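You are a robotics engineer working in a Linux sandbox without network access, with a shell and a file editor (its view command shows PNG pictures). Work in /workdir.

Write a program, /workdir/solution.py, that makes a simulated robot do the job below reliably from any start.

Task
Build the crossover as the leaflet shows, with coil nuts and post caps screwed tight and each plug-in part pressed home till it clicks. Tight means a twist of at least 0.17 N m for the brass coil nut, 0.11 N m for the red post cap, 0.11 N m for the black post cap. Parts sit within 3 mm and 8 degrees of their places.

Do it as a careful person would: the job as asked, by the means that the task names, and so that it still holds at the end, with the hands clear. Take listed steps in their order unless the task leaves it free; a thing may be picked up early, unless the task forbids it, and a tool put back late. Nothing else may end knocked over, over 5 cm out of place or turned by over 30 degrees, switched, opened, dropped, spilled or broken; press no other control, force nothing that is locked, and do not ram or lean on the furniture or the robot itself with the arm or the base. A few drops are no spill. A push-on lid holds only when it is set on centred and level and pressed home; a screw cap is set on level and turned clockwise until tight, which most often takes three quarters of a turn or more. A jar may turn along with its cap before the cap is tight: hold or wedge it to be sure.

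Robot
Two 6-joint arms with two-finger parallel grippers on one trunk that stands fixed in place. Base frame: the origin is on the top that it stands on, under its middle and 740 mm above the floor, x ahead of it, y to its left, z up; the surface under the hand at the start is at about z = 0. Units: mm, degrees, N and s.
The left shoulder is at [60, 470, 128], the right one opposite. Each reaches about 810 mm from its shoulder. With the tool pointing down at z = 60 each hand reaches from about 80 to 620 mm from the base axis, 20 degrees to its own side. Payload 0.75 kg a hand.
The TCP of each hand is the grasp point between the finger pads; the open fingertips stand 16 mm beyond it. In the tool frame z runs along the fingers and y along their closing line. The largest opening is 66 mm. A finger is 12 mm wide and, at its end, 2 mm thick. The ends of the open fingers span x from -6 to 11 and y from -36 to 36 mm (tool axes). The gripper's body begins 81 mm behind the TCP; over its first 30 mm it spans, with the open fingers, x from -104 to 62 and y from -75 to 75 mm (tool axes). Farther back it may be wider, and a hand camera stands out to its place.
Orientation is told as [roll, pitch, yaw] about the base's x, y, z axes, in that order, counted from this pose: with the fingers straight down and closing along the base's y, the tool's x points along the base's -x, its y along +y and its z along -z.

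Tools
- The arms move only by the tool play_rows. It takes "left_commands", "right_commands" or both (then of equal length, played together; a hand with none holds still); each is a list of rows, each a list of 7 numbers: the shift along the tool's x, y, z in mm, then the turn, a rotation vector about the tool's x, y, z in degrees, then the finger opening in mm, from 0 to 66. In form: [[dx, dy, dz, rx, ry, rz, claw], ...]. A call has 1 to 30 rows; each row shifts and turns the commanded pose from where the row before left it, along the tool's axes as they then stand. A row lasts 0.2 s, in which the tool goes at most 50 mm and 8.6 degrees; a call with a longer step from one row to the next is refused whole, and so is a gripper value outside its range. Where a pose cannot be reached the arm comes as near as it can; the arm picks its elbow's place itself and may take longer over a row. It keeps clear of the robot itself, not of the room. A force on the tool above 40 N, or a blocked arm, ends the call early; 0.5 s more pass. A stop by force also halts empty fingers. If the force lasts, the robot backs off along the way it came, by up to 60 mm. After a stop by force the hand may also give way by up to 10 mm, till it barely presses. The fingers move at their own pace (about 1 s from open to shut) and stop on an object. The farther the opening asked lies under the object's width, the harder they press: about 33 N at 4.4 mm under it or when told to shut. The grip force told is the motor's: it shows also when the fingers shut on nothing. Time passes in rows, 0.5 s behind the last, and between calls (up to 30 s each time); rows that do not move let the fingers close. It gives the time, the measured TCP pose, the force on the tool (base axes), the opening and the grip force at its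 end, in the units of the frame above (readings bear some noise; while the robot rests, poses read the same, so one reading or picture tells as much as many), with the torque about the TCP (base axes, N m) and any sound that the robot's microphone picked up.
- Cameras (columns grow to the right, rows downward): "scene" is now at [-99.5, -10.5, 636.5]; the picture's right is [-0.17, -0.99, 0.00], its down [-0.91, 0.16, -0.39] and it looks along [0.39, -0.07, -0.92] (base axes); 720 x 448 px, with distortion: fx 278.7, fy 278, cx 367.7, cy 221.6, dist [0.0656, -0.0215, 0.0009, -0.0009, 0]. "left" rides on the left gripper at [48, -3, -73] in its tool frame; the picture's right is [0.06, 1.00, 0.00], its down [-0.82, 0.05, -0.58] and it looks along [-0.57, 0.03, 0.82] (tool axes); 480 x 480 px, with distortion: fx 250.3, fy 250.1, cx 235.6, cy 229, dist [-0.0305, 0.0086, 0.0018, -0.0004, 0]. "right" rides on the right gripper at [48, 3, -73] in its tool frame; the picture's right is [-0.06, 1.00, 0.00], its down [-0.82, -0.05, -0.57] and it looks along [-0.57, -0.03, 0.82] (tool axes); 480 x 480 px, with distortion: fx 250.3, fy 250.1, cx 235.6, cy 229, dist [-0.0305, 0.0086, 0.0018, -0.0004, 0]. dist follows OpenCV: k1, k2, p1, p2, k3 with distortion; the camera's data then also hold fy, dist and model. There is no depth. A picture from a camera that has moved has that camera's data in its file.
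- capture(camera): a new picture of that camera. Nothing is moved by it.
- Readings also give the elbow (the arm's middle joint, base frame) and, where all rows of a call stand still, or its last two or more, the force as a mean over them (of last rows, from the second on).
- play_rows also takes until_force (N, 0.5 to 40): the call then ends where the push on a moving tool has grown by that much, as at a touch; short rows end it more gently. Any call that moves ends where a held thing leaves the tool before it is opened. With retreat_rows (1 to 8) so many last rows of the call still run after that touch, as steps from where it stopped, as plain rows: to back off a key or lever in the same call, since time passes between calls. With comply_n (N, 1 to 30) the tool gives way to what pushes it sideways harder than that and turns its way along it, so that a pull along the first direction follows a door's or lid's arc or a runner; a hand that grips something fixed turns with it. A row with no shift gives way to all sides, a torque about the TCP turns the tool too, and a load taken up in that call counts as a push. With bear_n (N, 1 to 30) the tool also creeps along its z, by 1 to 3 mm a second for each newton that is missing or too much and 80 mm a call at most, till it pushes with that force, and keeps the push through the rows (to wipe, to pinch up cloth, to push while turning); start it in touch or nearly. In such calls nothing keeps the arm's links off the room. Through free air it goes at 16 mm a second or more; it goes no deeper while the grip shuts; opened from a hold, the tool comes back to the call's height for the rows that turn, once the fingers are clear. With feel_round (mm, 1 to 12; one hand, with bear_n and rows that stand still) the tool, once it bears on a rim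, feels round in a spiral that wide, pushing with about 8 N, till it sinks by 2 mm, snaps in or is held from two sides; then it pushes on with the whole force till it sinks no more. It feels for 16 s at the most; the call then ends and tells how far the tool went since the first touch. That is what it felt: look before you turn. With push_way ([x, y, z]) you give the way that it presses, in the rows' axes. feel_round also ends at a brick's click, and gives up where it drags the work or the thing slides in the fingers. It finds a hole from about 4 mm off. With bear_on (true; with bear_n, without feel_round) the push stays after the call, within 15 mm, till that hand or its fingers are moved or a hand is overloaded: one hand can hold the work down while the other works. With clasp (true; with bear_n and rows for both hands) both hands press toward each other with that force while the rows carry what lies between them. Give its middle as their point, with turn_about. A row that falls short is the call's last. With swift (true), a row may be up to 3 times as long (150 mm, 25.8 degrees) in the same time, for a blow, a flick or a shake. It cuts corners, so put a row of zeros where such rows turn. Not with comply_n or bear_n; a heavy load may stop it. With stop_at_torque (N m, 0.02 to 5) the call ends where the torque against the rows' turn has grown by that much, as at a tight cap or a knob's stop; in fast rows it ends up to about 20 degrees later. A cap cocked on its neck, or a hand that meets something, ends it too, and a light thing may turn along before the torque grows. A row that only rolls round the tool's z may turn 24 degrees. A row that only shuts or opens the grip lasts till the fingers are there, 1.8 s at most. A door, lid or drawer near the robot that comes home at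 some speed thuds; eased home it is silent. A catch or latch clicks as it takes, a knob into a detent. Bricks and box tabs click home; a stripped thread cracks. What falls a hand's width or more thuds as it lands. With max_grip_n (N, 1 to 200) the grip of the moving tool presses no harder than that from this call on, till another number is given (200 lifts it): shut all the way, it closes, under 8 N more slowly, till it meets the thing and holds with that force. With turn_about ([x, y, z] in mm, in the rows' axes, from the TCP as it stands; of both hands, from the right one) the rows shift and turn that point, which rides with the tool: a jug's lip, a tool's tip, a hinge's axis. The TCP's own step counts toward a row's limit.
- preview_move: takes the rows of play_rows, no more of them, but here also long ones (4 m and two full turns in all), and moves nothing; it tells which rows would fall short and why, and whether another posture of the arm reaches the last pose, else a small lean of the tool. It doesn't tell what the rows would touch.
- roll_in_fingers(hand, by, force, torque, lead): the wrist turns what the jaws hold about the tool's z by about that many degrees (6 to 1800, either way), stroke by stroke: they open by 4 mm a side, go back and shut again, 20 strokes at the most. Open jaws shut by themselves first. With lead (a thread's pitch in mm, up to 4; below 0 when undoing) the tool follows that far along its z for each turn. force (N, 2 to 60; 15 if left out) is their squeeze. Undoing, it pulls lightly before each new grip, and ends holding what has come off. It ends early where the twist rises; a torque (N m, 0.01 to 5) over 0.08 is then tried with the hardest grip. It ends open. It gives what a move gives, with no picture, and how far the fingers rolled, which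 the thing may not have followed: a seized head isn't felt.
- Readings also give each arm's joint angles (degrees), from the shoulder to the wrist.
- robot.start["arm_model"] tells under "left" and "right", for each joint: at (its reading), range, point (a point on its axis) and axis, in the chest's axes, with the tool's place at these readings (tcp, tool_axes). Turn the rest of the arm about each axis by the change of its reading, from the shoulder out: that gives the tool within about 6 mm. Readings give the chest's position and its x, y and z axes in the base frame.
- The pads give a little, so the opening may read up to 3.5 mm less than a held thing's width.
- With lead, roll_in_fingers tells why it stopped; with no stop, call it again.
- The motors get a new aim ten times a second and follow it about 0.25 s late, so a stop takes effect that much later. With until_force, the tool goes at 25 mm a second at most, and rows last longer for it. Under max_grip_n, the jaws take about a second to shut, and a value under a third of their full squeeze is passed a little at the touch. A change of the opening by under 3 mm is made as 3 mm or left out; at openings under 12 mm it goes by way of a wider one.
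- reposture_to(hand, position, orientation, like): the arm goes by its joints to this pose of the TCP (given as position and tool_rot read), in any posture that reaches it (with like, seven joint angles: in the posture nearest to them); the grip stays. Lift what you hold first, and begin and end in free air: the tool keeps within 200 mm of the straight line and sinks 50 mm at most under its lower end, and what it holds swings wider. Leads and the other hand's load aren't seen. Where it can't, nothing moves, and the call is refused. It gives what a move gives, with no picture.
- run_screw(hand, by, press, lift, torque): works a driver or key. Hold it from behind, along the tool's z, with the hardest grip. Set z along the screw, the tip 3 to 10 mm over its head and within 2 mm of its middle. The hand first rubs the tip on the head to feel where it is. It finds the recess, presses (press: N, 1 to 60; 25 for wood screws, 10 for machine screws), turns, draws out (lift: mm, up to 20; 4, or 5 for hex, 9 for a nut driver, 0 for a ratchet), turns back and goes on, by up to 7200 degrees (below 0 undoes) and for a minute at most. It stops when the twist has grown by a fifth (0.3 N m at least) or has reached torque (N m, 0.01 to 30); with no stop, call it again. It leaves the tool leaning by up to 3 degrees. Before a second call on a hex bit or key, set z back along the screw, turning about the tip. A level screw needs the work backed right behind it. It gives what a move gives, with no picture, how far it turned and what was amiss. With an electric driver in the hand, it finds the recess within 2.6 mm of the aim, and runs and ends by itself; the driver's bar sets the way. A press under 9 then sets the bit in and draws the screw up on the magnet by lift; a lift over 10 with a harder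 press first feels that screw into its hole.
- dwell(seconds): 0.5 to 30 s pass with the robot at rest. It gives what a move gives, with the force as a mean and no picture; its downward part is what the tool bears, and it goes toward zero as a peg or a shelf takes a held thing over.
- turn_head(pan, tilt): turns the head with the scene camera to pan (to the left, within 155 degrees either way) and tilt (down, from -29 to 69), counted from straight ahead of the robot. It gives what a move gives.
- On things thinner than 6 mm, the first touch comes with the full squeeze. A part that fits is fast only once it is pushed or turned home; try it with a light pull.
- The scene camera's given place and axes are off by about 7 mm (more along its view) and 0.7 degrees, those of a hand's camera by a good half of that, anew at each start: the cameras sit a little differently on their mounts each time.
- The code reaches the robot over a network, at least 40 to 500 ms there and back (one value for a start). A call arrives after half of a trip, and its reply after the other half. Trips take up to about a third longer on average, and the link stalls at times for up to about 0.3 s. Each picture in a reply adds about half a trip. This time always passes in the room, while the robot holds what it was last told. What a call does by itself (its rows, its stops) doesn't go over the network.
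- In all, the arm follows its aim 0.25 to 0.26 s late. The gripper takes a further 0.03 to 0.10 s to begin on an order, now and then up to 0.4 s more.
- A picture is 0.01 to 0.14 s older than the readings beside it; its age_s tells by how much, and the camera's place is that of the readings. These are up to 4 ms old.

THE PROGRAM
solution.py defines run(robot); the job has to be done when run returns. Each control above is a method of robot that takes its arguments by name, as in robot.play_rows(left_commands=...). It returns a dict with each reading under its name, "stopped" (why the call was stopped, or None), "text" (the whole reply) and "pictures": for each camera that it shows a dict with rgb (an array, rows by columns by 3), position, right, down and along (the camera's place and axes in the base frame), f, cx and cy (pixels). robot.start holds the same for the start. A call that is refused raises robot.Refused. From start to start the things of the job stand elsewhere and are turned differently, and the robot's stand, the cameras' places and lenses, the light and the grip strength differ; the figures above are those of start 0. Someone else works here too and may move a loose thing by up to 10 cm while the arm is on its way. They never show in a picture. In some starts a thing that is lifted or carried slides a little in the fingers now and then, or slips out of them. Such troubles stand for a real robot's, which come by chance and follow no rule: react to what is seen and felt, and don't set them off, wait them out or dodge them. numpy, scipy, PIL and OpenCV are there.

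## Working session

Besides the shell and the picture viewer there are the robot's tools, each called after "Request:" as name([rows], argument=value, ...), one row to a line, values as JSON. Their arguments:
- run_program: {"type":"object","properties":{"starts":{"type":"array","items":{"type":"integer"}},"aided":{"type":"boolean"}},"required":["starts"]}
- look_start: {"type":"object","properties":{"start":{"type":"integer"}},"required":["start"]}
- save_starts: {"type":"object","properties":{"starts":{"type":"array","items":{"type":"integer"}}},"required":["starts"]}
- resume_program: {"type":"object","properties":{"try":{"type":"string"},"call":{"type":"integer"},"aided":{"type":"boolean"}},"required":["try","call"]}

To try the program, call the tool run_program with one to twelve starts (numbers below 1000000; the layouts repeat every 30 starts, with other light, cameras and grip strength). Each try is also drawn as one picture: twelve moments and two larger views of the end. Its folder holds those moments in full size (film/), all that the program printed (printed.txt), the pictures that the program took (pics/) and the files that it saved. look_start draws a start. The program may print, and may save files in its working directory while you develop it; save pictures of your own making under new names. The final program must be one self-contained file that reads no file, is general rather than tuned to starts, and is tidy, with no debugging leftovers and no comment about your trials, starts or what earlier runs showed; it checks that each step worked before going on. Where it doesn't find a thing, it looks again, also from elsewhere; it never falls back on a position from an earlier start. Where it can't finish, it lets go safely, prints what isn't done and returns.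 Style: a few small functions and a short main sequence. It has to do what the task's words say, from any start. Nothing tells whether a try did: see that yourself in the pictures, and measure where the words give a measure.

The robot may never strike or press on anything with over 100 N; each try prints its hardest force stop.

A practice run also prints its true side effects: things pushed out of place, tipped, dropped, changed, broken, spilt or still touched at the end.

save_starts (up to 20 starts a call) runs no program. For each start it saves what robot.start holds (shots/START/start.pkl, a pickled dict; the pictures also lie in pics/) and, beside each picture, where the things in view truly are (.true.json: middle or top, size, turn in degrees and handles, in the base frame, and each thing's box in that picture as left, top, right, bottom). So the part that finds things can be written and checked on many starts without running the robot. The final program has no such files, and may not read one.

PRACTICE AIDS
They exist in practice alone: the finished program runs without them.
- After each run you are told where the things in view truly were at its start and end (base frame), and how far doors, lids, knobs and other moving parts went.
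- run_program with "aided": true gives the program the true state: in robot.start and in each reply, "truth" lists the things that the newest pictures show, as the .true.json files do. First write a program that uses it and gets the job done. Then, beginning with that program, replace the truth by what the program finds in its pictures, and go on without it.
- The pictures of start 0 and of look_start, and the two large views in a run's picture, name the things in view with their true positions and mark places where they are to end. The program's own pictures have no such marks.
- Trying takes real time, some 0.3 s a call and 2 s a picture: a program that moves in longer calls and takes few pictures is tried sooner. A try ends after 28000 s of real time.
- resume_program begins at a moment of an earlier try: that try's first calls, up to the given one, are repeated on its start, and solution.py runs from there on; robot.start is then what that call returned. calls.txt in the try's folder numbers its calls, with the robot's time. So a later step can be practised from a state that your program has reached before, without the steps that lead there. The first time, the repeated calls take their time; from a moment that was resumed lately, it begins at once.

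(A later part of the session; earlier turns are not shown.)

```bash
cd /workdir/dev; wc -l src/*.py; cat build.sh
```

```text
   63 src/10_geometry.py
  120 src/20_vision.py
   51 src/30_board.py
  113 src/35_parts.py
  202 src/40_arm.py
  111 src/50_setup.py
  236 src/60_handling.py
   71 src/70_main.py
  967 total
#!/bin/bash
# build.sh            -> final program;  build.sh exp.py -> program + experiment (its run() wins)
cd /workdir/dev; cat src/*.py > /workdir/solution.py
if [ -n "$1" ]; then cat logwrap.py "$@" >> /workdir/solution.py; fi
cat src/*.py > sol.py
python3 -m py_compile /workdir/solution.py && rm -rf /workdir/__pycache__
```

```bash
cd /workdir/dev; cat src/10_geometry.py src/20_vision.py src/30_board.py
```

```text
from collections import namedtuple

import cv2
import numpy as np
from numpy.linalg import inv, norm
from scipy.optimize import least_squares
from scipy.spatial.transform import Rotation


# ---------------------------------------------------------------- poses (4 x 4, mm and degrees)

def pose(place=(0, 0, 0), turn=(0, 0, 0)):
    frame = np.eye(4)
    frame[:3, :3] = Rotation.from_rotvec(turn, degrees=True).as_matrix()
    frame[:3, 3] = place
    return frame


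def from_axes(place, axes):
    frame = pose(place)
    frame[:3, :3] = Rotation.from_matrix(np.transpose(axes)).as_matrix()
    return frame


def twist(six):
    return pose(six[:3], six[3:])


def untwist(frame):
    return np.r_[frame[:3, 3], Rotation.from_matrix(frame[:3, :3]).as_rotvec(degrees=True)]


def apply(frame, points):
    return np.asarray(points, float) @ frame[:3, :3].T + frame[:3, 3]


def raised(frame, height):
    return pose((0, 0, height)) @ frame


def yaw_of(frame):
    return np.degrees(np.arctan2(-frame[0, 1], frame[1, 1]))


def upright(frame, height):
    return pose((*frame[:2, 3], height), (0, 0, yaw_of(frame)))


def unit(vectors):
    return vectors / (norm(vectors, axis=-1, keepdims=True) + 1e-12)


FINGERS_DOWN = pose(turn=(0, 180, 0))


def downward(place, yaw=0.0, pitch=0.0):
    return pose(place, (0, 0, yaw)) @ pose(turn=(0, pitch, 0)) @ FINGERS_DOWN


class Trouble(Exception):
    """A step did not work."""


# ---------------------------------------------------------------- fitting outlines to a picture

class View:
    """A picture with its lens and the pose that its camera is read at."""

    def __init__(self, picture):
        self.rgb = picture["rgb"].astype(np.float32)
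        self.focal = np.array([picture["f"], picture["fy"]])
        self.middle = np.array([picture["cx"], picture["cy"]])
        self.dist = picture["dist"]
        self.read = from_axes(picture["position"], [picture[k] for k in ("right", "down", "along")])
        self.pose = self.read
        self.open = np.pad(np.ones(np.subtract(self.rgb.shape[:2], 8), np.float32), 4)

    def hide(self, fingers):
        for side, tip, inner, root in fingers:
            wedge = [tip + 500 * unit(side - tip), tip, inner, inner + 500 * unit(root - inner)]
            cv2.fillPoly(self.open, [np.int32(wedge)], 0)

    def project(self, points):
        x, y = np.moveaxis(points[..., :2] / np.maximum(points[..., 2:], 1), -1, 0)
        k1, k2, p1, p2, _ = self.dist
        r = np.minimum(x * x + y * y, 4)
        gain = 1 + k1 * r + k2 * r * r
        bent = [x * gain + 2 * p1 * x * y + p2 * (r + 2 * x * x), y * gain + 2 * p2 * x * y + p1 * (r + 2 * y * y)]
        return np.stack(bent, -1) * self.focal + self.middle

    def pixels(self, frame, points):
        return self.project(apply(inv(self.pose) @ frame, points))

    def sample(self, pixels, image=None):
        pixels = pixels.astype(np.float32)
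        return cv2.remap(self.rgb if image is None else image, pixels[..., 0], pixels[..., 1],
                         cv2.INTER_LINEAR, borderMode=cv2.BORDER_REPLICATE)

    def contains(self, pixels):
        return self.sample(pixels[None], self.open)[0] > .5


# An edge point is a row: place (3), direction (3), outward normal (3), colour contrast (3), thin-line flag.
BRIGHT, DARK, GREENER, REDDER = np.array([[.5, .5, .5], [-.5, -.5, -.5], [-1, 1, 0], [1, -1, 0]])


def edges(points, along, outward, contrast, thin=False):
    columns = np.broadcast_arrays(points, along, outward, contrast)
    return np.c_[np.hstack(columns), np.full(len(points), thin)]


def segment(a, b, outward, contrast, thin=False, step=2.0, trim=1.5):
    a, b = np.array(a, float), np.array(b, float)
    length = norm(b - a)
    run = np.linspace(trim, length - trim, max(2, int(length / step)))
    return edges(a + run[:, None] * unit(b - a), unit(b - a), outward, contrast, thin)


def circle(middle, radius, contrast, thin=False, step=2.0):
    angle = np.linspace(0, 2 * np.pi, max(10, int(2 * np.pi * radius / step)), endpoint=False)
    outward = np.c_[np.cos(angle), np.sin(angle), 0 * angle]
    return edges(middle + radius * outward, np.cross((0, 0, 1), outward), outward, contrast, thin)


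def rectangle(middle, half, contrast, thin=False, step=2.0):
    sides = [((1, 0, 0), (0, 1, 0)), ((0, 1, 0), (1, 0, 0)), ((-1, 0, 0), (0, 1, 0)), ((0, -1, 0), (1, 0, 0))]
    half = np.array([*half, 0])
    return np.vstack([segment(middle + half * np.subtract(out, run), middle + half * np.add(out, run),
                              out, contrast, thin, step) for out, run in sides])


def edge_candidates(view, frame, outline, span):
    """Searches across each edge point. Gives pixels, normals, and the offsets and strengths of what lies there."""
    at = view.pixels(frame, outline[:, :3])
    along = unit(view.pixels(frame, outline[:, :3] + .1 * outline[:, 3:6]) - at)
    normal = along[:, ::-1] * (1, -1)
    normal *= np.sign(((view.pixels(frame, outline[:, :3] + .1 * outline[:, 6:9]) - at) * normal).sum(1))[:, None]
    steps = np.arange(-span - 3, span + 3.1, .5)
    grid = at[:, None] + steps[:, None] * normal[:, None]
    profile = sum(view.sample(grid + k * along[:, None]) for k in (-1, 0, 1)) / 3
    level = cv2.blur(profile, (13, 1))[:, 6:-6] + 15
    step = ((profile[:, 4:-8] - profile[:, 8:-4]) / level * outline[:, None, 9:12]).sum(2)
    sides = profile[:, 1:-11].mean(2), profile[:, 11:-1].mean(2)
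    crest = profile[:, 6:-6].mean(2)
    ridge = (crest - sum(sides) / 2) / level.mean(2) * (crest > np.maximum(*sides) + 2)
    score = np.maximum(np.where(outline[:, 12:] > 0, ridge, step), 0)
    before, here, after = score[:, :-2], score[:, 1:-1], score[:, 2:]
    offset = steps[7:-7] + np.clip(.25 * (before - after) / np.minimum(before - 2 * here + after, -1e-6), -.25, .25)
    return at, normal, offset, np.where((here > before) & (here >= after), here ** 2 / (here ** 2 + .01), 0)


# share and whole tell how much was matched of the outline's visible points, and of all its points.
Fit = namedtuple("Fit", "frame share whole")


def fit_outline(view, outline_of, start, leeway, widths=(5, 3, 2, 1.2, .8, .6), axes=np.eye(4)):
    """Moves a rigid model from start till its edges lie on the picture's.

    leeway is how far it is expected to shift and turn along axes, which ride with it."""
    def frame_at(six):
        return start @ axes @ twist(six) @ inv(axes)

    six, stiffness = np.zeros(6), 1 / np.square(leeway)
    for width in widths:
        frame = frame_at(six)
        model = outline_of(frame)
        outline = model[view.contains(view.pixels(frame, model[:, :3]))]
        if len(outline) < 8:
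            return Fit(start, 0.0, 0.0)
        at, normal, offset, strength = edge_candidates(view, frame, outline, np.ceil(2.5 * width))
        slopes = np.stack([((view.pixels(frame_at(six + .01 * e), outline[:, :3]) - at) * normal).sum(1) / .01
                           for e in np.eye(6)], 1)
        change = np.zeros(6)
        for _ in range(5):
            weight = strength * np.exp(-.5 * ((offset - (slopes @ change)[:, None]) / width) ** 2)
            total = weight.sum(1)
            found, trust = (weight * offset).sum(1) / (total + 1e-9), total / (total + .15)
            pull = slopes.T * trust / width ** 2
            change = np.linalg.solve(pull @ slopes + np.diag(stiffness), pull @ found - stiffness * six)
        six = six + change
    return Fit(frame_at(six), trust.mean(), trust.sum() / len(model))


# ---------------------------------------------------------------- the board (x to the right, y away, z = 0 on its top)

BOARD_TOP, BLOCK_TOP, TRAY_FLOOR = 22.6, 19.0, 5.0
SPOTS = {"L1": (-88, 36), "L2": (90, 36), "IN+": (-105, -52), "IN-": (-48, -52), "C1": (-22, 52),
         "C2": (30, 52), "C3": (-22, 0), "R1": (30, 0), "R2": (30, -52), "F1": (90, -52)}
SOCKETS = ("C1", "C2", "C3", "R1", "R2", "F1")
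TRACKS = [((-105, -35), (-105, 0)), ((-105, 0), (-88, 36)), ((-88, 36), (-42, 49)), ((-3, 52), (11, 52)),
          ((50, 48.7), (90, 36)), ((90, 36), (118, 0)), ((118, 0), (118, -52)), ((60, -52), (60, -20)),
          ((60, -20), (49, -9.3)), ((11, 0), (-3, 0)), ((-48, 0), (-48, -35)), ((-31, -52), (11, -52))]


def spot(name, height=0.0):
    return np.array([*SPOTS[name], height])


def board_print():
    marks = [rectangle(np.zeros(3), (130, 85), GREENER, step=4),
             circle(spot("L1"), 28.74, BRIGHT, thin=True), circle(spot("L2"), 21.68, BRIGHT, thin=True),
             circle(spot("IN+"), 15, REDDER), circle(spot("IN-"), 15, REDDER)]
    for name in SOCKETS:
        marks.append(rectangle(spot(name), (18.73, 10.18), BRIGHT, thin=True))
        for side in (-9.5, 9.5):
            marks += [circle(spot(name) + (side, 0, 0), 4.25, BRIGHT), circle(spot(name) + (side, 0, 0), 2, DARK)]
    for a, b in TRACKS:
        a, b = np.array([*a, 0.]), np.array([*b, 0.])
        across = np.cross(unit(b - a), (0, 0, 1))
        marks += [segment(a + 2.92 * out, b + 2.92 * out, out, BRIGHT, step=3, trim=3) for out in (across, -across)]
    return np.vstack(marks)


PRINT = board_print()


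def match_board(view, guess, span, turns, heights=(-10, 0, 10)):
    """Coarse pose of the board: where its white print correlates best with the picture laid flat."""
    pattern = np.zeros((191, 281), np.float32)
    for x, y in np.round(PRINT[PRINT[:, 12] > 0, :2] + (140, 95)).astype(int):
        cv2.circle(pattern, (x, y), 1, 1, -1)
    pattern = cv2.GaussianBlur(pattern, (0, 0), 1.2) - cv2.GaussianBlur(pattern, (0, 0), 5)
    grey = cv2.GaussianBlur(np.log(view.rgb.mean(2) + 15), (0, 0), .8)
    lines = np.minimum(cv2.morphologyEx(grey, cv2.MORPH_TOPHAT, np.ones((9, 9))), .4)
    lines = np.pad(cv2.GaussianBlur(lines, (0, 0), 1)[1:-1, 1:-1], 1)
    x, y = np.meshgrid(np.arange(-140 - span, 141 + span), np.arange(-95 - span, 96 + span))
    matches = []
    for frame in (guess @ pose((0, 0, height), (0, 0, turn)) for turn in turns for height in heights):
        flat = view.sample(view.pixels(frame, np.stack([x, y, 0 * x], -1)), lines)
        _, score, _, where = cv2.minMaxLoc(cv2.matchTemplate(flat, pattern, cv2.TM_CCORR))
        matches.append((score, frame @ pose((where[0] - span, where[1] - span, 0))))
    return max(matches, key=lambda match: match[0])[1]
```

```bash
cd /workdir/dev; cat src/35_parts.py src/40_arm.py
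```

```text
# ---------------------------------------------------------------- the parts (origin in the middle of the underside)

def brick(length, width, low, high):
    return np.array([(x * length / 2, y * width / 2, z) for x in (-1, 1) for y in (-1, 1) for z in (low, high)])


def drum(radius, low, high):
    return np.vstack([circle((0, 0, z), radius, DARK, step=radius / 4)[:, :3] for z in (low, high)])


def roller(radius, length, height):
    return drum(radius, -length / 2, length / 2)[:, ::-1] + (0, 0, height)


def rings(height, contrast, outer, inner=None):
    top = [circle((0, 0, height), outer, contrast, step=1)]
    return np.vstack(top + [circle((0, 0, height), inner, -np.array(contrast), step=1)] if inner else top)


# colour: log(red / green), log(blue / green) and log brightness; contrast: the mix of channels that it is rich in.
Look = namedtuple("Look", "colour contrast rings body", defaults=[np.zeros((0, 13)), None])
COPPER, BRASS, RED, BLACK, BLUE = (1, 0, -.7), (.6, .8, -.7), (1, -1, 0), (0, -.6, -.7), (-1, 0, 1)
LOOKS = {
    "large coil": Look((.62, -.65, 4.2), COPPER, rings(26, COPPER, 25.8, 11)),
    "small coil": Look((.62, -.65, 4.2), COPPER, rings(20, COPPER, 18.7, 11)),
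    "brass coil nut": Look((.2, -.72, 4.7), BRASS, rings(13, BRASS, 11.9, 3.2)),
    "red post cap": Look((.92, -.1, 4.6), RED, rings(20, RED, 10.5)),
    "black post cap": Look((0, -.03, 4.0), BLACK, rings(20, BLACK, 10.5)),
    "blue plug-in capacitor": Look((-.3, .5, 4.1), BLUE, rings(47.4, np.negative(BLUE), 8.2), drum(10.2, 10.6, 47)),
    "red capacitor": Look((.93, -.12, 4.4), RED, body=brick(29.8, 14.4, 10.2, 38.4)),
    "yellow capacitor": Look((.21, -1.0, 4.6), (0, 1, -1), body=roller(8.05, 27.1, 19.8)),
    "white resistor": Look((.03, -.08, 5.3), (0, 0, 1), body=brick(32.9, 11.2, 10.7, 23.2)),
    "green resistor": Look((-.58, -.45, 4.5), (-1, 1, 0), body=roller(6, 27.2, 17)),
    "orange fuse": Look((.58, -.7, 4.6), (1, -.3, -.7), body=brick(25.2, 9.1, 22, 27.8))}
PLUG_BASE = brick(33.5, 15.5, 0, 11.3)

# grasp is the height of the TCP on the part. The others are heights over the board: the part meets its stud
# or sockets at touch, slides on freely to rest and is home at seat.
Part = namedtuple("Part", "name kind spot width height grasp touch rest seat torque", defaults=[0.0])
PARTS = [Part("large coil", "coil", "L1", 54, 26, 22, 34.5, 0, 0),
         Part("small coil", "coil", "L2", 40, 20, 20, 28.5, 0, 0),
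         Part("brass coil nut", "thread", "L1", 24, 13, 18.5, 34.5, 31.5, 25, .17),
         Part("brass coil nut", "thread", "L2", 24, 13, 18.5, 28.5, 25.5, 19, .17),
         Part("red post cap", "thread", "IN+", 21.5, 20, 21, 19.5, 12, 7.5, .11),
         Part("black post cap", "thread", "IN-", 21.5, 20, 21, 19.5, 12, 7.5, .11),
         Part("blue plug-in capacitor", "plug", "C1", 21, 47, 22, 12, 5.5, 0),
         Part("red capacitor", "plug", "C2", 16, 38, 21, 12, 5.5, 0),
         Part("yellow capacitor", "plug", "C3", 17, 28, 21, 12, 5.5, 0),
         Part("white resistor", "plug", "R1", 16, 23, 20, 12, 5.5, 0),
         Part("green resistor", "plug", "R2", 16, 23, 20, 12, 5.5, 0),
         Part("orange fuse", "plug", "F1", 16, 27, 20, 12, 5.5, 0)]


def silhouette(view, frame, solid, contrast):
    corners = solid[cv2.convexHull(np.float32(view.pixels(frame, solid)), returnPoints=False)[:, 0]]
    sides = [segment(a, b, unit((a + b) / 2 - solid.mean(0)), contrast, step=1.5, trim=min(1, norm(b - a) / 4))
             for a, b in zip(corners, np.roll(corners, 1, 0))]
    return np.vstack(sides), np.float32(view.pixels(frame, corners))


def part_outline(view, frame, look):
    if look.body is None:
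        return look.rings
    body, cover = silhouette(view, frame, look.body, look.contrast)
    base, _ = silhouette(view, frame, PLUG_BASE, DARK)
    seen = [cv2.pointPolygonTest(cover, tuple(at), True) < -1.5 for at in view.pixels(frame, base[:, :3])]
    return np.vstack([look.rings, body, base[seen]])


def fit_part(view, part, starts, leeway, widths=(6, 4, 2.5, 1.5, 1, .8)):
    """The best of the fits that begin at these frames."""
    leeway = np.multiply(leeway, (1, 1, 1, 1, 1, 1 if part.kind == "plug" else 1e-3))
    fits = [fit_outline(view, lambda frame: part_outline(view, frame, LOOKS[part.name]), start, leeway, widths,
                        pose((0, 0, part.height / 2))) for start in starts]
    return max(fits, key=lambda fit: fit.whole, default=Fit(None, 0.0, 0.0))


def blobs(view, part, near, reach, floor):
    """Places on this floor, within reach of near, where a patch of the part's colour and size is seen."""
    steps = np.arange(-reach - 40, reach + 41, 2.0)
    x, y = np.meshgrid(near[0] + steps, near[1] + steps)
    pixels = view.pixels(pose((0, 0, floor + .75 * part.height)), np.stack([x, y, 0 * x], -1))
    look, level = LOOKS[part.name], np.log(view.sample(pixels, cv2.GaussianBlur(view.rgb, (0, 0), 1)) + 12)
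    colour = level @ np.array([(1, -1, 0), (0, -1, 1), (1 / 3, 1 / 3, 1 / 3)]).T
    like = np.exp(-.5 * norm((colour - look.colour) / (.25, .25, .8), axis=-1) ** 2) * view.sample(pixels, view.open)
    like, rich, around = (cv2.GaussianBlur(image, (0, 0), part.width / narrow) for image, narrow in
                          [(like, 7), (level @ look.contrast, 7), (level @ look.contrast, 2.5)])
    score = like * (rich - around)
    peaks = (score == cv2.dilate(score, np.ones((9, 9)))) & (score > .02) & (np.hypot(x - near[0], y - near[1]) < reach)
    return [(x[peaks][i], y[peaks][i], floor) for i in np.argsort(-score[peaks])[:8]]


def floor_at(view, board, part, place):
    """The height that the part would stand at there; None where a part may be mounted already."""
    u, v, _ = apply(inv(board), place)
    if any(np.hypot(u - x, v - y) < 20 for name, (x, y) in SPOTS.items() if name not in SOCKETS):
        return None
    if abs(u) < 130 and abs(v) < 85:
        return BOARD_TOP
    if part.kind == "plug":
        return BLOCK_TOP
    around = view.sample(view.pixels(pose(place), drum(part.width / 2 + 8, 0, 0))[None])[0] + 12
    return TRAY_FLOOR if np.median(around[:, 2] / around[:, 0]) > 1.35 else 0


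def spot_part(view, board, part):
    """The best fit of a loose part of this kind in the picture."""
    floors, yaws = ([BLOCK_TOP], (50, 70, 90, 110, 130)) if part.kind == "plug" else ([0, TRAY_FLOOR, BOARD_TOP], [0])
    starts = [pose(place, (0, 0, yaw)) for floor in floors for place in blobs(view, part, view.tool[:2, 3], 200, floor)
              if floor_at(view, board, part, place) == floor for yaw in yaws]
    return fit_part(view, part, starts, (6, 6, .5, .2, .2, 12))


# ---------------------------------------------------------------- one arm with its camera

JOINTS = [0, 1, 3, 4, 5, 6]
FRICTION = np.array([.1, .9, .36, .05, .05, .15])
STIFFNESS = 3.5
FINGER = np.array([(14.11, 13.9, -12), (8.67, .38, 16.55), (-1.08, -.15, 15.16), (-17.85, 4.61, -30)])


def finger_corners(gap):
    return [(FINGER + (0, gap / 2, 0)) * (1, side, 1) for side in (1, -1)]


def finger_outline(gap):
    lines = []
    for side, corners in zip((1, -1), finger_corners(gap)):
        for a, b, outward in zip(corners, corners[1:], [(1, 0, 0), (0, -side, 0), (0, -side, 0)]):
            lines.append(segment(a, b, outward, DARK, trim=2.5))
    return np.vstack(lines)


class Arm:
    """Moves and looks in true coordinates, once it has been calibrated on the board.

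    held is the gripped part's pose in the hand; origin is where it was taken from, as long as it is loose."""

    def __init__(self, robot, side):
        self.robot, self.side, self.reading = robot, side, robot.start
        self.sign = 1 if side == "left" else -1
        self.model = robot.start["arm_model"][side]
        self.chest = from_axes(robot.start["chest position"], robot.start["chest axes"])
        self.shoulder = apply(self.chest, self.model["point"][1])
        self.aim = self.read_pose()
        self.opening = 66.0
        self.read_mount = inv(self.aim) @ View(robot.start["pictures"][side]).read
        self.held = self.origin = None
        self.clicked = False
        self.forget()

    def forget(self):
        self.mount, self.base = self.read_mount, np.eye(4)
        self.offsets, self.bias = np.zeros(6), np.zeros(6)

    def get(self, name):
        return self.reading[f"{self.side}_{name}"]

    def joints(self):
        return np.array(self.get("joint angles"))[JOINTS]

    def read_pose(self):
        turn = Rotation.from_euler("xyz", self.get("tool_rot"), degrees=True).as_rotvec(degrees=True)
        return pose(self.get("position"), turn) @ FINGERS_DOWN

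    def forward(self, joints):
        frame = self.chest
        for joint, angle in zip(JOINTS, joints):
            point = np.array(self.model["point"][joint])
            turn = pose(turn=unit(np.array(self.model["axis"][joint])) * (angle - self.model["at"][joint]))
            frame = frame @ pose(point - apply(turn, point)) @ turn
        return frame @ from_axes(self.model["tcp"], self.model["tool_axes"])

    def inverse(self, target):
        joints = self.joints()
        for _ in range(40):
            here = inv(self.forward(joints))
            error = untwist(here @ target)
            if norm(error) < .02:
                return joints
            slopes = np.stack([untwist(here @ self.forward(joints + .01 * e)) / .01 for e in np.eye(6)], 1)
            change = np.linalg.lstsq(slopes, error, rcond=None)[0]
            joints = joints + change / max(1, abs(change).max() / 15)
            joints[2] = max(joints[2], 2)
        raise Trouble(f"the {self.side} hand cannot reach {np.round(target[:3, 3])}")

    def correction(self, joints):
        """What turns a read pose into the true one."""
        return self.base @ self.forward(joints + self.offsets) @ inv(self.forward(joints))

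    def pose(self):
        return self.correction(self.joints()) @ self.read_pose()

    def look(self):
        view = View(self.robot.capture(camera=self.side)["pictures"][self.side])
        view.joints, view.gap = self.joints(), self.get("finger_gap")
        view.read_tool, view.tool = self.read_pose(), self.pose()
        view.pose = view.tool @ self.mount
        view.hide([view.pixels(view.tool, corners) for corners in finger_corners(view.gap)])
        return view

    def rows_to(self, aim, step=35.0):
        """Rows along the straight line from the present aim to a new one."""
        shift, turn = aim[:3, 3] - self.aim[:3, 3], untwist(inv(self.aim) @ aim)[3:]
        count = int(max(1, np.ceil(norm(shift) / step), np.ceil(norm(turn) / 8)))
        rows = []
        for _ in range(count):
            six = np.r_[shift @ self.aim[:3, :3], turn] / count
            rows.append([*map(float, six), float(self.opening)])
            self.aim = self.aim @ twist(six)
        return rows

    def still(self, count):
        return [[0.0] * 6 + [float(self.opening)]] * count

    def play(self, rows, **options):
        """Tells whether the torque asked for was met. Any other stop is a trouble."""
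        for first in range(0, len(rows), 30):
            self.reading = self.robot.play_rows(**{f"{self.side}_commands": rows[first:first + 30]}, **options)
            self.clicked |= any(sound in str(self.reading.get("heard")) for sound in ("snap", "click"))
            stop = self.reading["stopped"] or next((key for key in self.reading if "out of reach" in key), None)
            if stop:
                self.catch_up()
                if "torque grew" in stop:
                    return True
                raise Trouble(stop)
        return False

    def catch_up(self):
        """Takes the hand to be commanded to where it is."""
        self.aim, self.bias = self.read_pose(), np.zeros(6)

    def solve(self, target):
        return self.inverse(inv(self.base) @ target) - self.offsets

    def go(self, *targets, step=35.0):
        """The command runs ahead by each joint's friction, and is taken back at the end so that nothing creeps on."""
        joints, rows = self.inverse(self.read_pose()), []
        for target in targets:
            goal = self.solve(target)
            ahead = self.bias + FRICTION * np.clip((goal - joints) / .1, -1, 1)
            if abs(goal - joints).max() > .5:
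                rows += self.rows_to(self.forward(joints + ahead))
            rows += self.rows_to(self.forward(goal + ahead), step)
            joints = goal
        self.play(rows + self.still(2) + self.rows_to(self.forward(joints + self.bias)))

    def press(self, goal, force, step=2.0):
        """Aims past goal by as much as each joint yields to the force, so that the push is straight down."""
        joints = self.solve(goal)
        levers = np.array([self.forward(joints + .01 * e)[2, 3] for e in np.eye(6)]) - self.forward(joints)[2, 3]
        ahead = FRICTION * np.clip((joints - self.solve(raised(goal, 5))) / .1, -1, 1)
        yielding = -force * np.degrees(levers / .01) / 1000 / STIFFNESS
        self.play(self.rows_to(self.forward(joints + self.bias + ahead + yielding), step) + self.still(2))

    def relax(self):
        self.play(self.rows_to(self.forward(self.inverse(self.read_pose()) + self.bias), 8))

    def roll(self, angle, rate, advance=0.0, **options):
        """Turns the wrist alone, clockwise as seen from behind the hand."""
        count = int(max(1, np.ceil(abs(angle) / rate)))
        self.aim = self.aim @ pose((0, 0, advance), (0, 0, angle))
        return self.play([[0, 0, advance / count, 0, 0, angle / count, float(self.opening)]] * count + self.still(2),
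                         **options)

    def wound(self):
        """How far the wrist stands clockwise of its middle."""
        return -self.sign * self.joints()[5]

    def grip(self, opening):
        self.opening = opening
        self.play(self.still(1))

    def settle(self, goal, within, tries=10):
        """In free air: goes on correcting till the readings say that the hand is at the goal."""
        for done in range(tries):
            error = self.pose()[:3, 3] - goal[:3, 3]
            if (abs(error) < within).all():
                return
            if error[2] > max(4, 10 - 2 * done):
                raise Trouble(f"something is under the {self.side} hand")
            self.bias = self.bias + .6 * (self.solve(goal) - self.inverse(self.read_pose()))
            self.go(goal)


def find_mount(arm, view):
    """Where the camera truly sits on the gripper, from the outline of the open fingers."""
    outline, view.open[4:-4, 4:-4] = finger_outline(view.gap), 1
    fits = [fit_outline(view, lambda _: outline, view.pose @ inv(arm.read_mount) @ pose(shift), (4, 4, 4, .1, .1, .1),
                        (8, 5, 3, 2, 1.2, .8, .6), arm.read_mount)
            for shift in [(0, 0, 0), (5, 0, 0), (-5, 0, 0), (0, 5, 0), (0, -5, 0)]]
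    best = max(fits, key=lambda fit: fit.whole)
    return untwist(inv(arm.read_mount) @ inv(best.frame) @ view.pose), best.share


def calibrate(arm, board, sightings):
    """Fits the joints' offsets, the arm's stand and the camera's tilt to pictures of the board."""
    mounts = [find_mount(arm, view) for view, _ in sightings]
    clear = [six for six, share in mounts if share > .8 * max(share for _, share in mounts)]
    by_fingers = arm.read_mount @ twist(np.median(clear, 0))
    tips = pose((4, 0, 16))
    spread = np.array([.1, .4, .4, 6, 3, 6] + [20, 20, 8, .2, .2, 6] + [.4] * 3)

    def misfit(scaled):
        values = scaled * spread
        arm.offsets, arm.base = values[:6], pose(arm.shoulder) @ twist(values[6:12]) @ pose(-arm.shoulder)
        arm.mount = tips @ pose(turn=values[12:]) @ inv(tips) @ by_fingers
        errors = [untwist(inv(arm.correction(view.joints) @ view.read_tool) @ board @ camera @ inv(arm.mount))
                  for view, camera in sightings]
        return np.r_[np.ravel(np.divide(errors, [.5, .5, .5, .2, .2, .2])), scaled]

    solution = least_squares(misfit, np.zeros(15), method="lm", max_nfev=120)
    return np.sqrt(np.mean(np.square(misfit(solution.x))))
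```

```bash
cd /workdir/dev; cat src/50_setup.py src/60_handling.py src/70_main.py
```

```text
# ---------------------------------------------------------------- moving about

CLEAR = 78.0
LEANS = sorted(range(-21, 19, 3), key=abs)


def strain(arm, target):
    """By how many mm the pose overstretches the arm, or swings the right elbow out to the wall beside it."""
    wrist = apply(inv(arm.base) @ target, (0, 0, -200)) - arm.shoulder
    rise = np.arctan2(wrist[2], norm(wrist[:2])) + np.arccos(min(1, norm(wrist) / 606))
    swing = 303 * np.cos(rise) * unit(wrist[:2])[1]
    return max(0, norm(wrist) - 590, -28 - swing if arm.side == "right" else 0)


def eased(arm, target):
    """The pose, leant toward or away from the shoulder as far as it takes to be free of strain."""
    place = target[:3, 3]
    across = unit(np.cross((0, 0, 1), place - arm.shoulder))
    return min((pose(place, lean * across) @ pose(-place) @ target for lean in LEANS), key=lambda at: strain(arm, at))


def above(arm, frame, level):
    return eased(arm, raised(frame, max(0, level - frame[2, 3])))


def travel(arm, target, level=CLEAR + 20):
    """Up, across at a level where the TCP clears everything, and down."""
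    if strain(arm, target) > 10:
        raise Trouble(f"the {arm.side} hand cannot reach {np.round(target[:3, 3])}")
    arm.go(above(arm, arm.pose(), level), above(arm, target, level), target, step=30)
    arm.catch_up()


def park(arm):
    target = downward((270, arm.sign * 300, 170))
    if norm(arm.pose()[:3, 3] - target[:3, 3]) > 40:
        travel(arm, target, 130)


# ---------------------------------------------------------------- finding the board and calibrating on it

def sight_board(view, guess, span, turn):
    start = match_board(view, guess, span, range(-turn, turn + 1, 3))
    fit = fit_outline(view, lambda _: PRINT, start, (10, 10, 10, 4, 4, 4))
    return fit.frame if fit.share > .5 and fit.whole > .22 else None


def find_board(arm):
    for x, y in [(260, 50), (200, 50), (320, 50), (260, 150), (260, -20)]:
        travel(arm, eased(arm, downward((x, arm.sign * y, 200), 0, 20)))
        board = sight_board(arm.look(), pose((290, 0, BOARD_TOP), (0, 0, -90)), 130, 30)
        if board is not None:
            return board
    raise Trouble("the board was not found")


def survey_board(arm, board):
    """Looks at the board from several sides and calibrates the arm on it. Tells whether the pictures agree."""
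    sightings, guess = [], board
    for x, y, z, yaw, pitch in [(20, 50, 140, 0, 20), (60, 70, 110, 0, 0), (20, 60, 110, -45, 10),
                                (-10, 30, 110, -90, 15), (-30, 0, 110, -90, -5), (-10, 100, 120, -45, 30)]:
        place = np.array([board[0, 3] + x, board[1, 3] + arm.sign * y, z])
        targets = [downward(place + back * unit(arm.shoulder - place), arm.sign * yaw, pitch)
                   for back in range(0, 200, 10)]
        arm.go(min(targets, key=lambda target: strain(arm, target)))
        view = arm.look()
        seen = sight_board(view, guess, 30, 15)
        if seen is not None:
            sightings.append((view, inv(seen) @ view.pose))
            guess = seen
    park(arm)
    return len(sightings) >= 4 and calibrate(arm, board, sightings) < 2.5


class Bench:
    """Both arms, calibrated, and where the board was last seen."""

    def __init__(self, left, right):
        self.left, self.right = left, right
        park(right)
        for _ in range(3):
            left.forget()
            right.forget()
            self.board = pose((*find_board(left)[:2, 3], BOARD_TOP), (0, 0, -90))
            if survey_board(left, self.board) and survey_board(right, self.board):
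                return
        raise Trouble("the arms could not be calibrated on the board")

    def other(self, arm):
        return self.right if arm is self.left else self.left

    def see_board(self, view):
        """Follows the board, which stands loose."""
        fit = fit_outline(view, lambda _: PRINT, self.board, (3, 3, .5, .2, .2, 1))
        if fit.share < .42 or fit.whole < .04:
            raise Trouble("the board is not where it was")
        self.board = fit.frame

    def refind_board(self, arm):
        park(self.other(arm))
        travel(arm, eased(arm, downward((*self.board[:2, 3] + (-10, arm.sign * 50), 170), 0, 15)))
        seen = sight_board(arm.look(), self.board, 120, 30)
        if seen is not None:
            self.board = upright(seen, BOARD_TOP)

    def place(self, part, height, where=None):
        """The part's frame, at this height over its spot or over another place on the board."""
        place = (*(where or SPOTS[part.spot]), height)
        return self.board @ pose(place, (0, 0, 180 if part.kind == "plug" else 90))


# ---------------------------------------------------------------- finding and picking up

def look_outs(bench, first):
    """Poses from which the arms see first a tray, then the board, then the other tray."""
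    second = bench.other(first)
    for arm, aside in [(first, 270), (first, 70), (second, 70), (second, 270)]:
        for x, y in [(0, 0), (70, 0), (-70, 0), (0, 80), (0, -80)]:
            target = eased(arm, downward((*bench.board[:2, 3] + (x - 15, arm.sign * (aside + y)), 140), 0, 10))
            if strain(arm, target) == 0:
                yield arm, target


def search(bench, part):
    """Gives the arm that sees the loose part, and the part's frame."""
    sightings = []
    for arm, target in look_outs(bench, bench.right if part.kind == "plug" else bench.left):
        park(bench.other(arm))
        arm.opening = 66
        travel(arm, target)
        sightings.append((arm, spot_part(arm.look(), bench.board, part)))
        if sightings[-1][1].whole > .68:
            break
    arm, fit = max(sightings, key=lambda sighting: sighting[1].whole)
    if fit.whole < .5:
        raise Trouble(f"the {part.name} was not found")
    floor = min((0, TRAY_FLOOR, BLOCK_TOP, BOARD_TOP), key=lambda height: abs(height - fit.frame[2, 3]))
    return arm, upright(fit.frame, floor)


def choose_hold(bench, arm, part, frame):
    """The hand's pose on the part: upright, but for a plug-in as leant as it takes to reach it and its sockets."""
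    choices = [downward((0, 0, part.grasp), 0, lean) for lean in (LEANS if part.kind == "plug" else [0])]
    ends = raised(frame, 22), bench.place(part, 22)
    return min(choices, key=lambda hold: max(strain(arm, end @ hold) for end in ends))


def refit(arm, part, frame):
    starts = [pose((x, y, 0)) @ frame for x, y in [(0, 0), (5, 0), (-5, 0), (0, 5), (0, -5)]]
    fit = fit_part(arm.look(), part, starts, (4, 4, .3, .2, .2, 5))
    if fit.whole < .48:
        raise Trouble(f"the {part.name} is no longer where it was")
    return upright(fit.frame, frame[2, 3])


def centred(held):
    """The jaws centre a part and square it up; only its place and lean along them are left open."""
    return pose((held[0, 3], 0, held[2, 3]), (0, np.degrees(np.arctan2(held[0, 2], held[2, 2])), 0))


def gape(part):
    return min(66, part.width + 19)


def holds(arm, part):
    return arm.opening == 0 and -4.5 < arm.get("finger_gap") - part.width < 2.5


def check_grip(arm, part):
    if not holds(arm, part):
        raise Trouble(f"the {part.name} is not in the fingers")


def grasp(bench, arm, part, frame):
    """Comes down on the part in stages, with a new look at each, and grips it."""
    park(bench.other(arm))
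    hold = choose_hold(bench, arm, part, frame)
    arm.opening = gape(part)
    travel(arm, eased(arm, raised(frame @ hold, 55)))
    frame = refit(arm, part, frame)
    for height, within in [(part.height + 2, (1.5, 1.5, 3)), (0, (.7, .7, 1))]:
        goal = eased(arm, raised(frame @ hold, height)) if height else frame @ hold
        arm.go(goal, step=12)
        arm.settle(goal, within, 6)
        frame = refit(arm, part, frame)
    arm.grip(0)
    arm.held, arm.clicked = centred(inv(arm.pose()) @ frame), False
    check_grip(arm, part)


def pick(bench, arm, part, frame):
    grasp(bench, arm, part, frame)
    arm.origin = arm.pose() @ arm.held
    arm.go(raised(arm.pose(), 18), step=5)
    check_grip(arm, part)


def let_go(arm, part):
    arm.relax()
    arm.grip(max(arm.opening, gape(part)))
    arm.origin = None


def withdraw(arm, part):
    """Opens the hand, lifts it clear and unwinds the wrist."""
    let_go(arm, part)
    if arm.pose()[2, 3] < CLEAR + 20:
        arm.go(eased(arm, raised(arm.pose(), 45)), step=12)
    if abs(arm.wound() + arm.sign * 50) > 110:
        arm.roll(-arm.sign * 50 - arm.wound(), 24)


# ---------------------------------------------------------------- carrying and putting down

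NUDGES = [(0, 0), (0, 0), (1.5, 0), (-1.5, 0), (0, 1.5), (0, -1.5), (2.8, 0), (-2.8, 0),
          (1.6, 1.6), (-1.6, -1.6), (1.6, -1.6), (-1.6, 1.6)]


def follow_slide(view, part, held):
    """The part's pose in the hand: as before, unless it is clearly seen to have slid."""
    frame = view.tool @ held
    stayed = fit_part(view, part, [frame], (.4, .4, .2, .1, .2, .2), (1.5, 1, .8))
    slid = fit_part(view, part, [raised(frame, -drop) for drop in (0, 4, 8)], (.8, .3, 3, .2, 3, .3), (3, 2, 1.5, 1, .8))
    seen = centred(inv(view.tool) @ slid.frame)
    change = untwist(inv(held) @ seen)
    clearly = slid.whole > max(.4, 1.2 * stayed.whole) and (norm(change[:3]) > 3.5 or abs(change[4]) > 10)
    return seen if clearly else held


def sight(arm, part):
    check_grip(arm, part)
    view = arm.look()
    arm.held = follow_slide(view, part, arm.held)
    return view


def carry(arm, part, frame):
    """Brings the held part over this frame, high enough to clear the others."""
    level = CLEAR + part.grasp + (12 if part.kind == "plug" else 0)
    target = frame @ inv(arm.held)
    travel(arm, above(arm, raised(target, 15), level), level)
    return sight(arm, part)


def slip_in(arm, goal, depth):
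    """Lowers the hand lightly from just above goal. If it does not sink by this depth, lifts it again."""
    arm.settle(raised(goal, 2.5), (.4, .4, 1))
    arm.press(raised(goal, -depth - 1), 3)
    if arm.pose()[2, 3] < goal[2, 3] - depth / 2:
        return True
    arm.relax()
    arm.go(raised(goal, 4), step=4)
    return False


def set_down(arm, part, frame):
    """Stands the part at this frame; a plug-in goes back into its holes."""
    plug = part.kind == "plug"
    carry(arm, part, frame)
    goal = frame @ inv(arm.held)
    arm.go(raised(goal, 18 if plug else 6), step=12)
    if not plug:
        arm.settle(raised(goal, 3), (1, 1, 1.5))
    elif not any(slip_in(arm, pose((*nudge, part.touch)) @ goal, 6) for nudge in NUDGES):
        raise Trouble(f"the {part.name} does not go back into its holes")
    for depth in range(0, 16, 4):
        arm.press(raised(goal, -depth), 2, step=3)
        if arm.pose()[2, 3] > goal[2, 3] - depth - 1:
            break
    withdraw(arm, part)


def engage(bench, arm, part):
    """Lowers the part till it slips on to its stud or into its sockets."""
    bench.see_board(carry(arm, part, bench.place(part, part.touch)))
    arm.go(bench.place(part, part.touch + 6) @ inv(arm.held), step=12)
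    for nudge in NUDGES:
        bench.see_board(sight(arm, part))
        goal = bench.place(part, part.touch) @ pose((*nudge, 0)) @ inv(arm.held)
        if slip_in(arm, goal, min(6, part.touch - part.rest)):
            return
    raise Trouble(f"the {part.name} does not go on to {part.spot}")


# ---------------------------------------------------------------- fastening

def height_on_spot(bench, arm, part):
    """How high the part is seen to sit on its spot; None if it is not seen there."""
    view = arm.look()
    bench.see_board(view)
    starts = [bench.place(part, height) for height in np.unique(np.linspace(part.seat, part.rest, 4))]
    fit = fit_part(view, part, starts, (.3, .3, 2, .1, .1, .5), (2, 1.5, 1, .8))
    return apply(inv(bench.board), fit.frame[:3, 3])[2] if fit.whole > .42 else None


def slide_home(bench, arm, part):
    goal = bench.place(part, 0) @ inv(arm.held)
    arm.press(goal, 3, step=4)
    if arm.pose()[2, 3] > goal[2, 3] + 5:
        raise Trouble(f"the {part.name} sticks on its stud")


def click_home(bench, arm, part):
    for force in (6, 10, 14, 18, 22, 26):
        if not arm.clicked:
            arm.press(bench.place(part, 0) @ inv(arm.held), force)
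    if not arm.clicked:
        raise Trouble(f"the {part.name} did not click")


def regrip(bench, arm, part):
    """Winds the open hand back and takes a new, centred grip. Gives the part's height."""
    let_go(arm, part)
    arm.roll(-160 - arm.wound(), 24)
    height = height_on_spot(bench, arm, part)
    if height is None:
        raise Trouble(f"the {part.name} is not on {part.spot}")
    arm.settle(downward(bench.place(part, height + part.grasp + 1)[:3, 3], yaw_of(arm.pose())), (.7, .7, 1.5), 6)
    arm.grip(0)
    check_grip(arm, part)
    return height


def tighten(arm, part):
    """Turns on in small steps till the wrist feels clearly more twist than the part needs."""
    twists = []
    while len(twists) < 14 and arm.wound() < 168:
        arm.roll(2.5, 2.5)
        twists.append(arm.get("moment")[2])
        if len(twists) > 1 and twists[-1] > part.torque + .14 and twists[-2] > part.torque + .04:
            return True
    return len(twists) == 14 and min(twists[-4:]) > part.torque + .07


def screw_home(bench, arm, part):
    arm.origin = None
    aslant = abs(arm.held[0, 3]) > 2.5 or abs(arm.held[0, 2]) > .06
    height = regrip(bench, arm, part) if aslant else part.rest
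    for _ in range(14):
        angle, nearly_home = 160 - arm.wound(), height - part.seat < 2.2
        if arm.roll(angle, 12 if nearly_home else 22, angle / 360, stop_at_torque=.1):
            if nearly_home and tighten(arm, part):
                return
        height = regrip(bench, arm, part)
    raise Trouble(f"the {part.name} on {part.spot} does not get tight")


# ---------------------------------------------------------------- the job

FASTEN = {"coil": slide_home, "thread": screw_home, "plug": click_home}
HANDOVERS = [(-45, -10), (-25, -18), (0, -26), (25, -26)]


def fetch(bench, owner, part, yaw):
    """Gets the part into the owner's hand; if only the other hand reaches it, by way of a free place on the board."""
    arm, frame = search(bench, part)
    if part.kind != "plug":
        frame = pose(frame[:3, 3], (0, 0, yaw))
    if arm is not owner:
        pick(bench, arm, part, frame)
        frame = min((bench.place(part, 0, where) for where in HANDOVERS),
                    key=lambda at: max(strain(each, raised(at, 65) @ FINGERS_DOWN) for each in (arm, owner)))
        set_down(arm, part, frame)
    pick(bench, owner, part, frame)


def inspect(bench, arm, part):
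    """Looks at the part's spot from above. Gives the part's height there, or None."""
    arm.opening = gape(part)
    frame = bench.place(part, part.seat)
    travel(arm, eased(arm, raised(frame @ choose_hold(bench, arm, part, frame), 45)))
    return height_on_spot(bench, arm, part)


def free_hands(bench, part):
    """Puts back what a hand still carries, and lifts both hands clear."""
    for arm in (bench.left, bench.right):
        if arm.origin is not None and holds(arm, part):
            set_down(arm, part, arm.origin)
        withdraw(arm, part)


def install(bench, part):
    """Tells whether the part has been put on its spot and made fast."""
    owner = bench.left if SPOTS[part.spot][0] < -40 else bench.right
    for attempt, yaw in enumerate((0, 0, -45, 45, -80, 0, -45, 45)):
        try:
            height = None
            if attempt:
                free_hands(bench, part)
                bench.refind_board(owner)
                height = inspect(bench, owner, part) if part.kind == "thread" else None
            if height is None:
                fetch(bench, owner, part, yaw)
                engage(bench, owner, part)
            else:
                grasp(bench, owner, part, bench.place(part, height))
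            FASTEN[part.kind](bench, owner, part)
        except Trouble as trouble:
            print(f"A step went wrong: {trouble}.")
        else:
            withdraw(owner, part)
            return True
    free_hands(bench, part)
    return False


def run(robot):
    left, right, todo = Arm(robot, "left"), Arm(robot, "right"), list(PARTS)
    try:
        bench = Bench(left, right)
        while todo and install(bench, todo[0]):
            todo.pop(0)
        park(left)
        park(right)
    except (Trouble, robot.Refused) as trouble:
        print(f"Stopped: {trouble}.")
    print("Not done: " + ", ".join(f"{part.name} on {part.spot}" for part in todo) if todo else "The crossover is built.")
```

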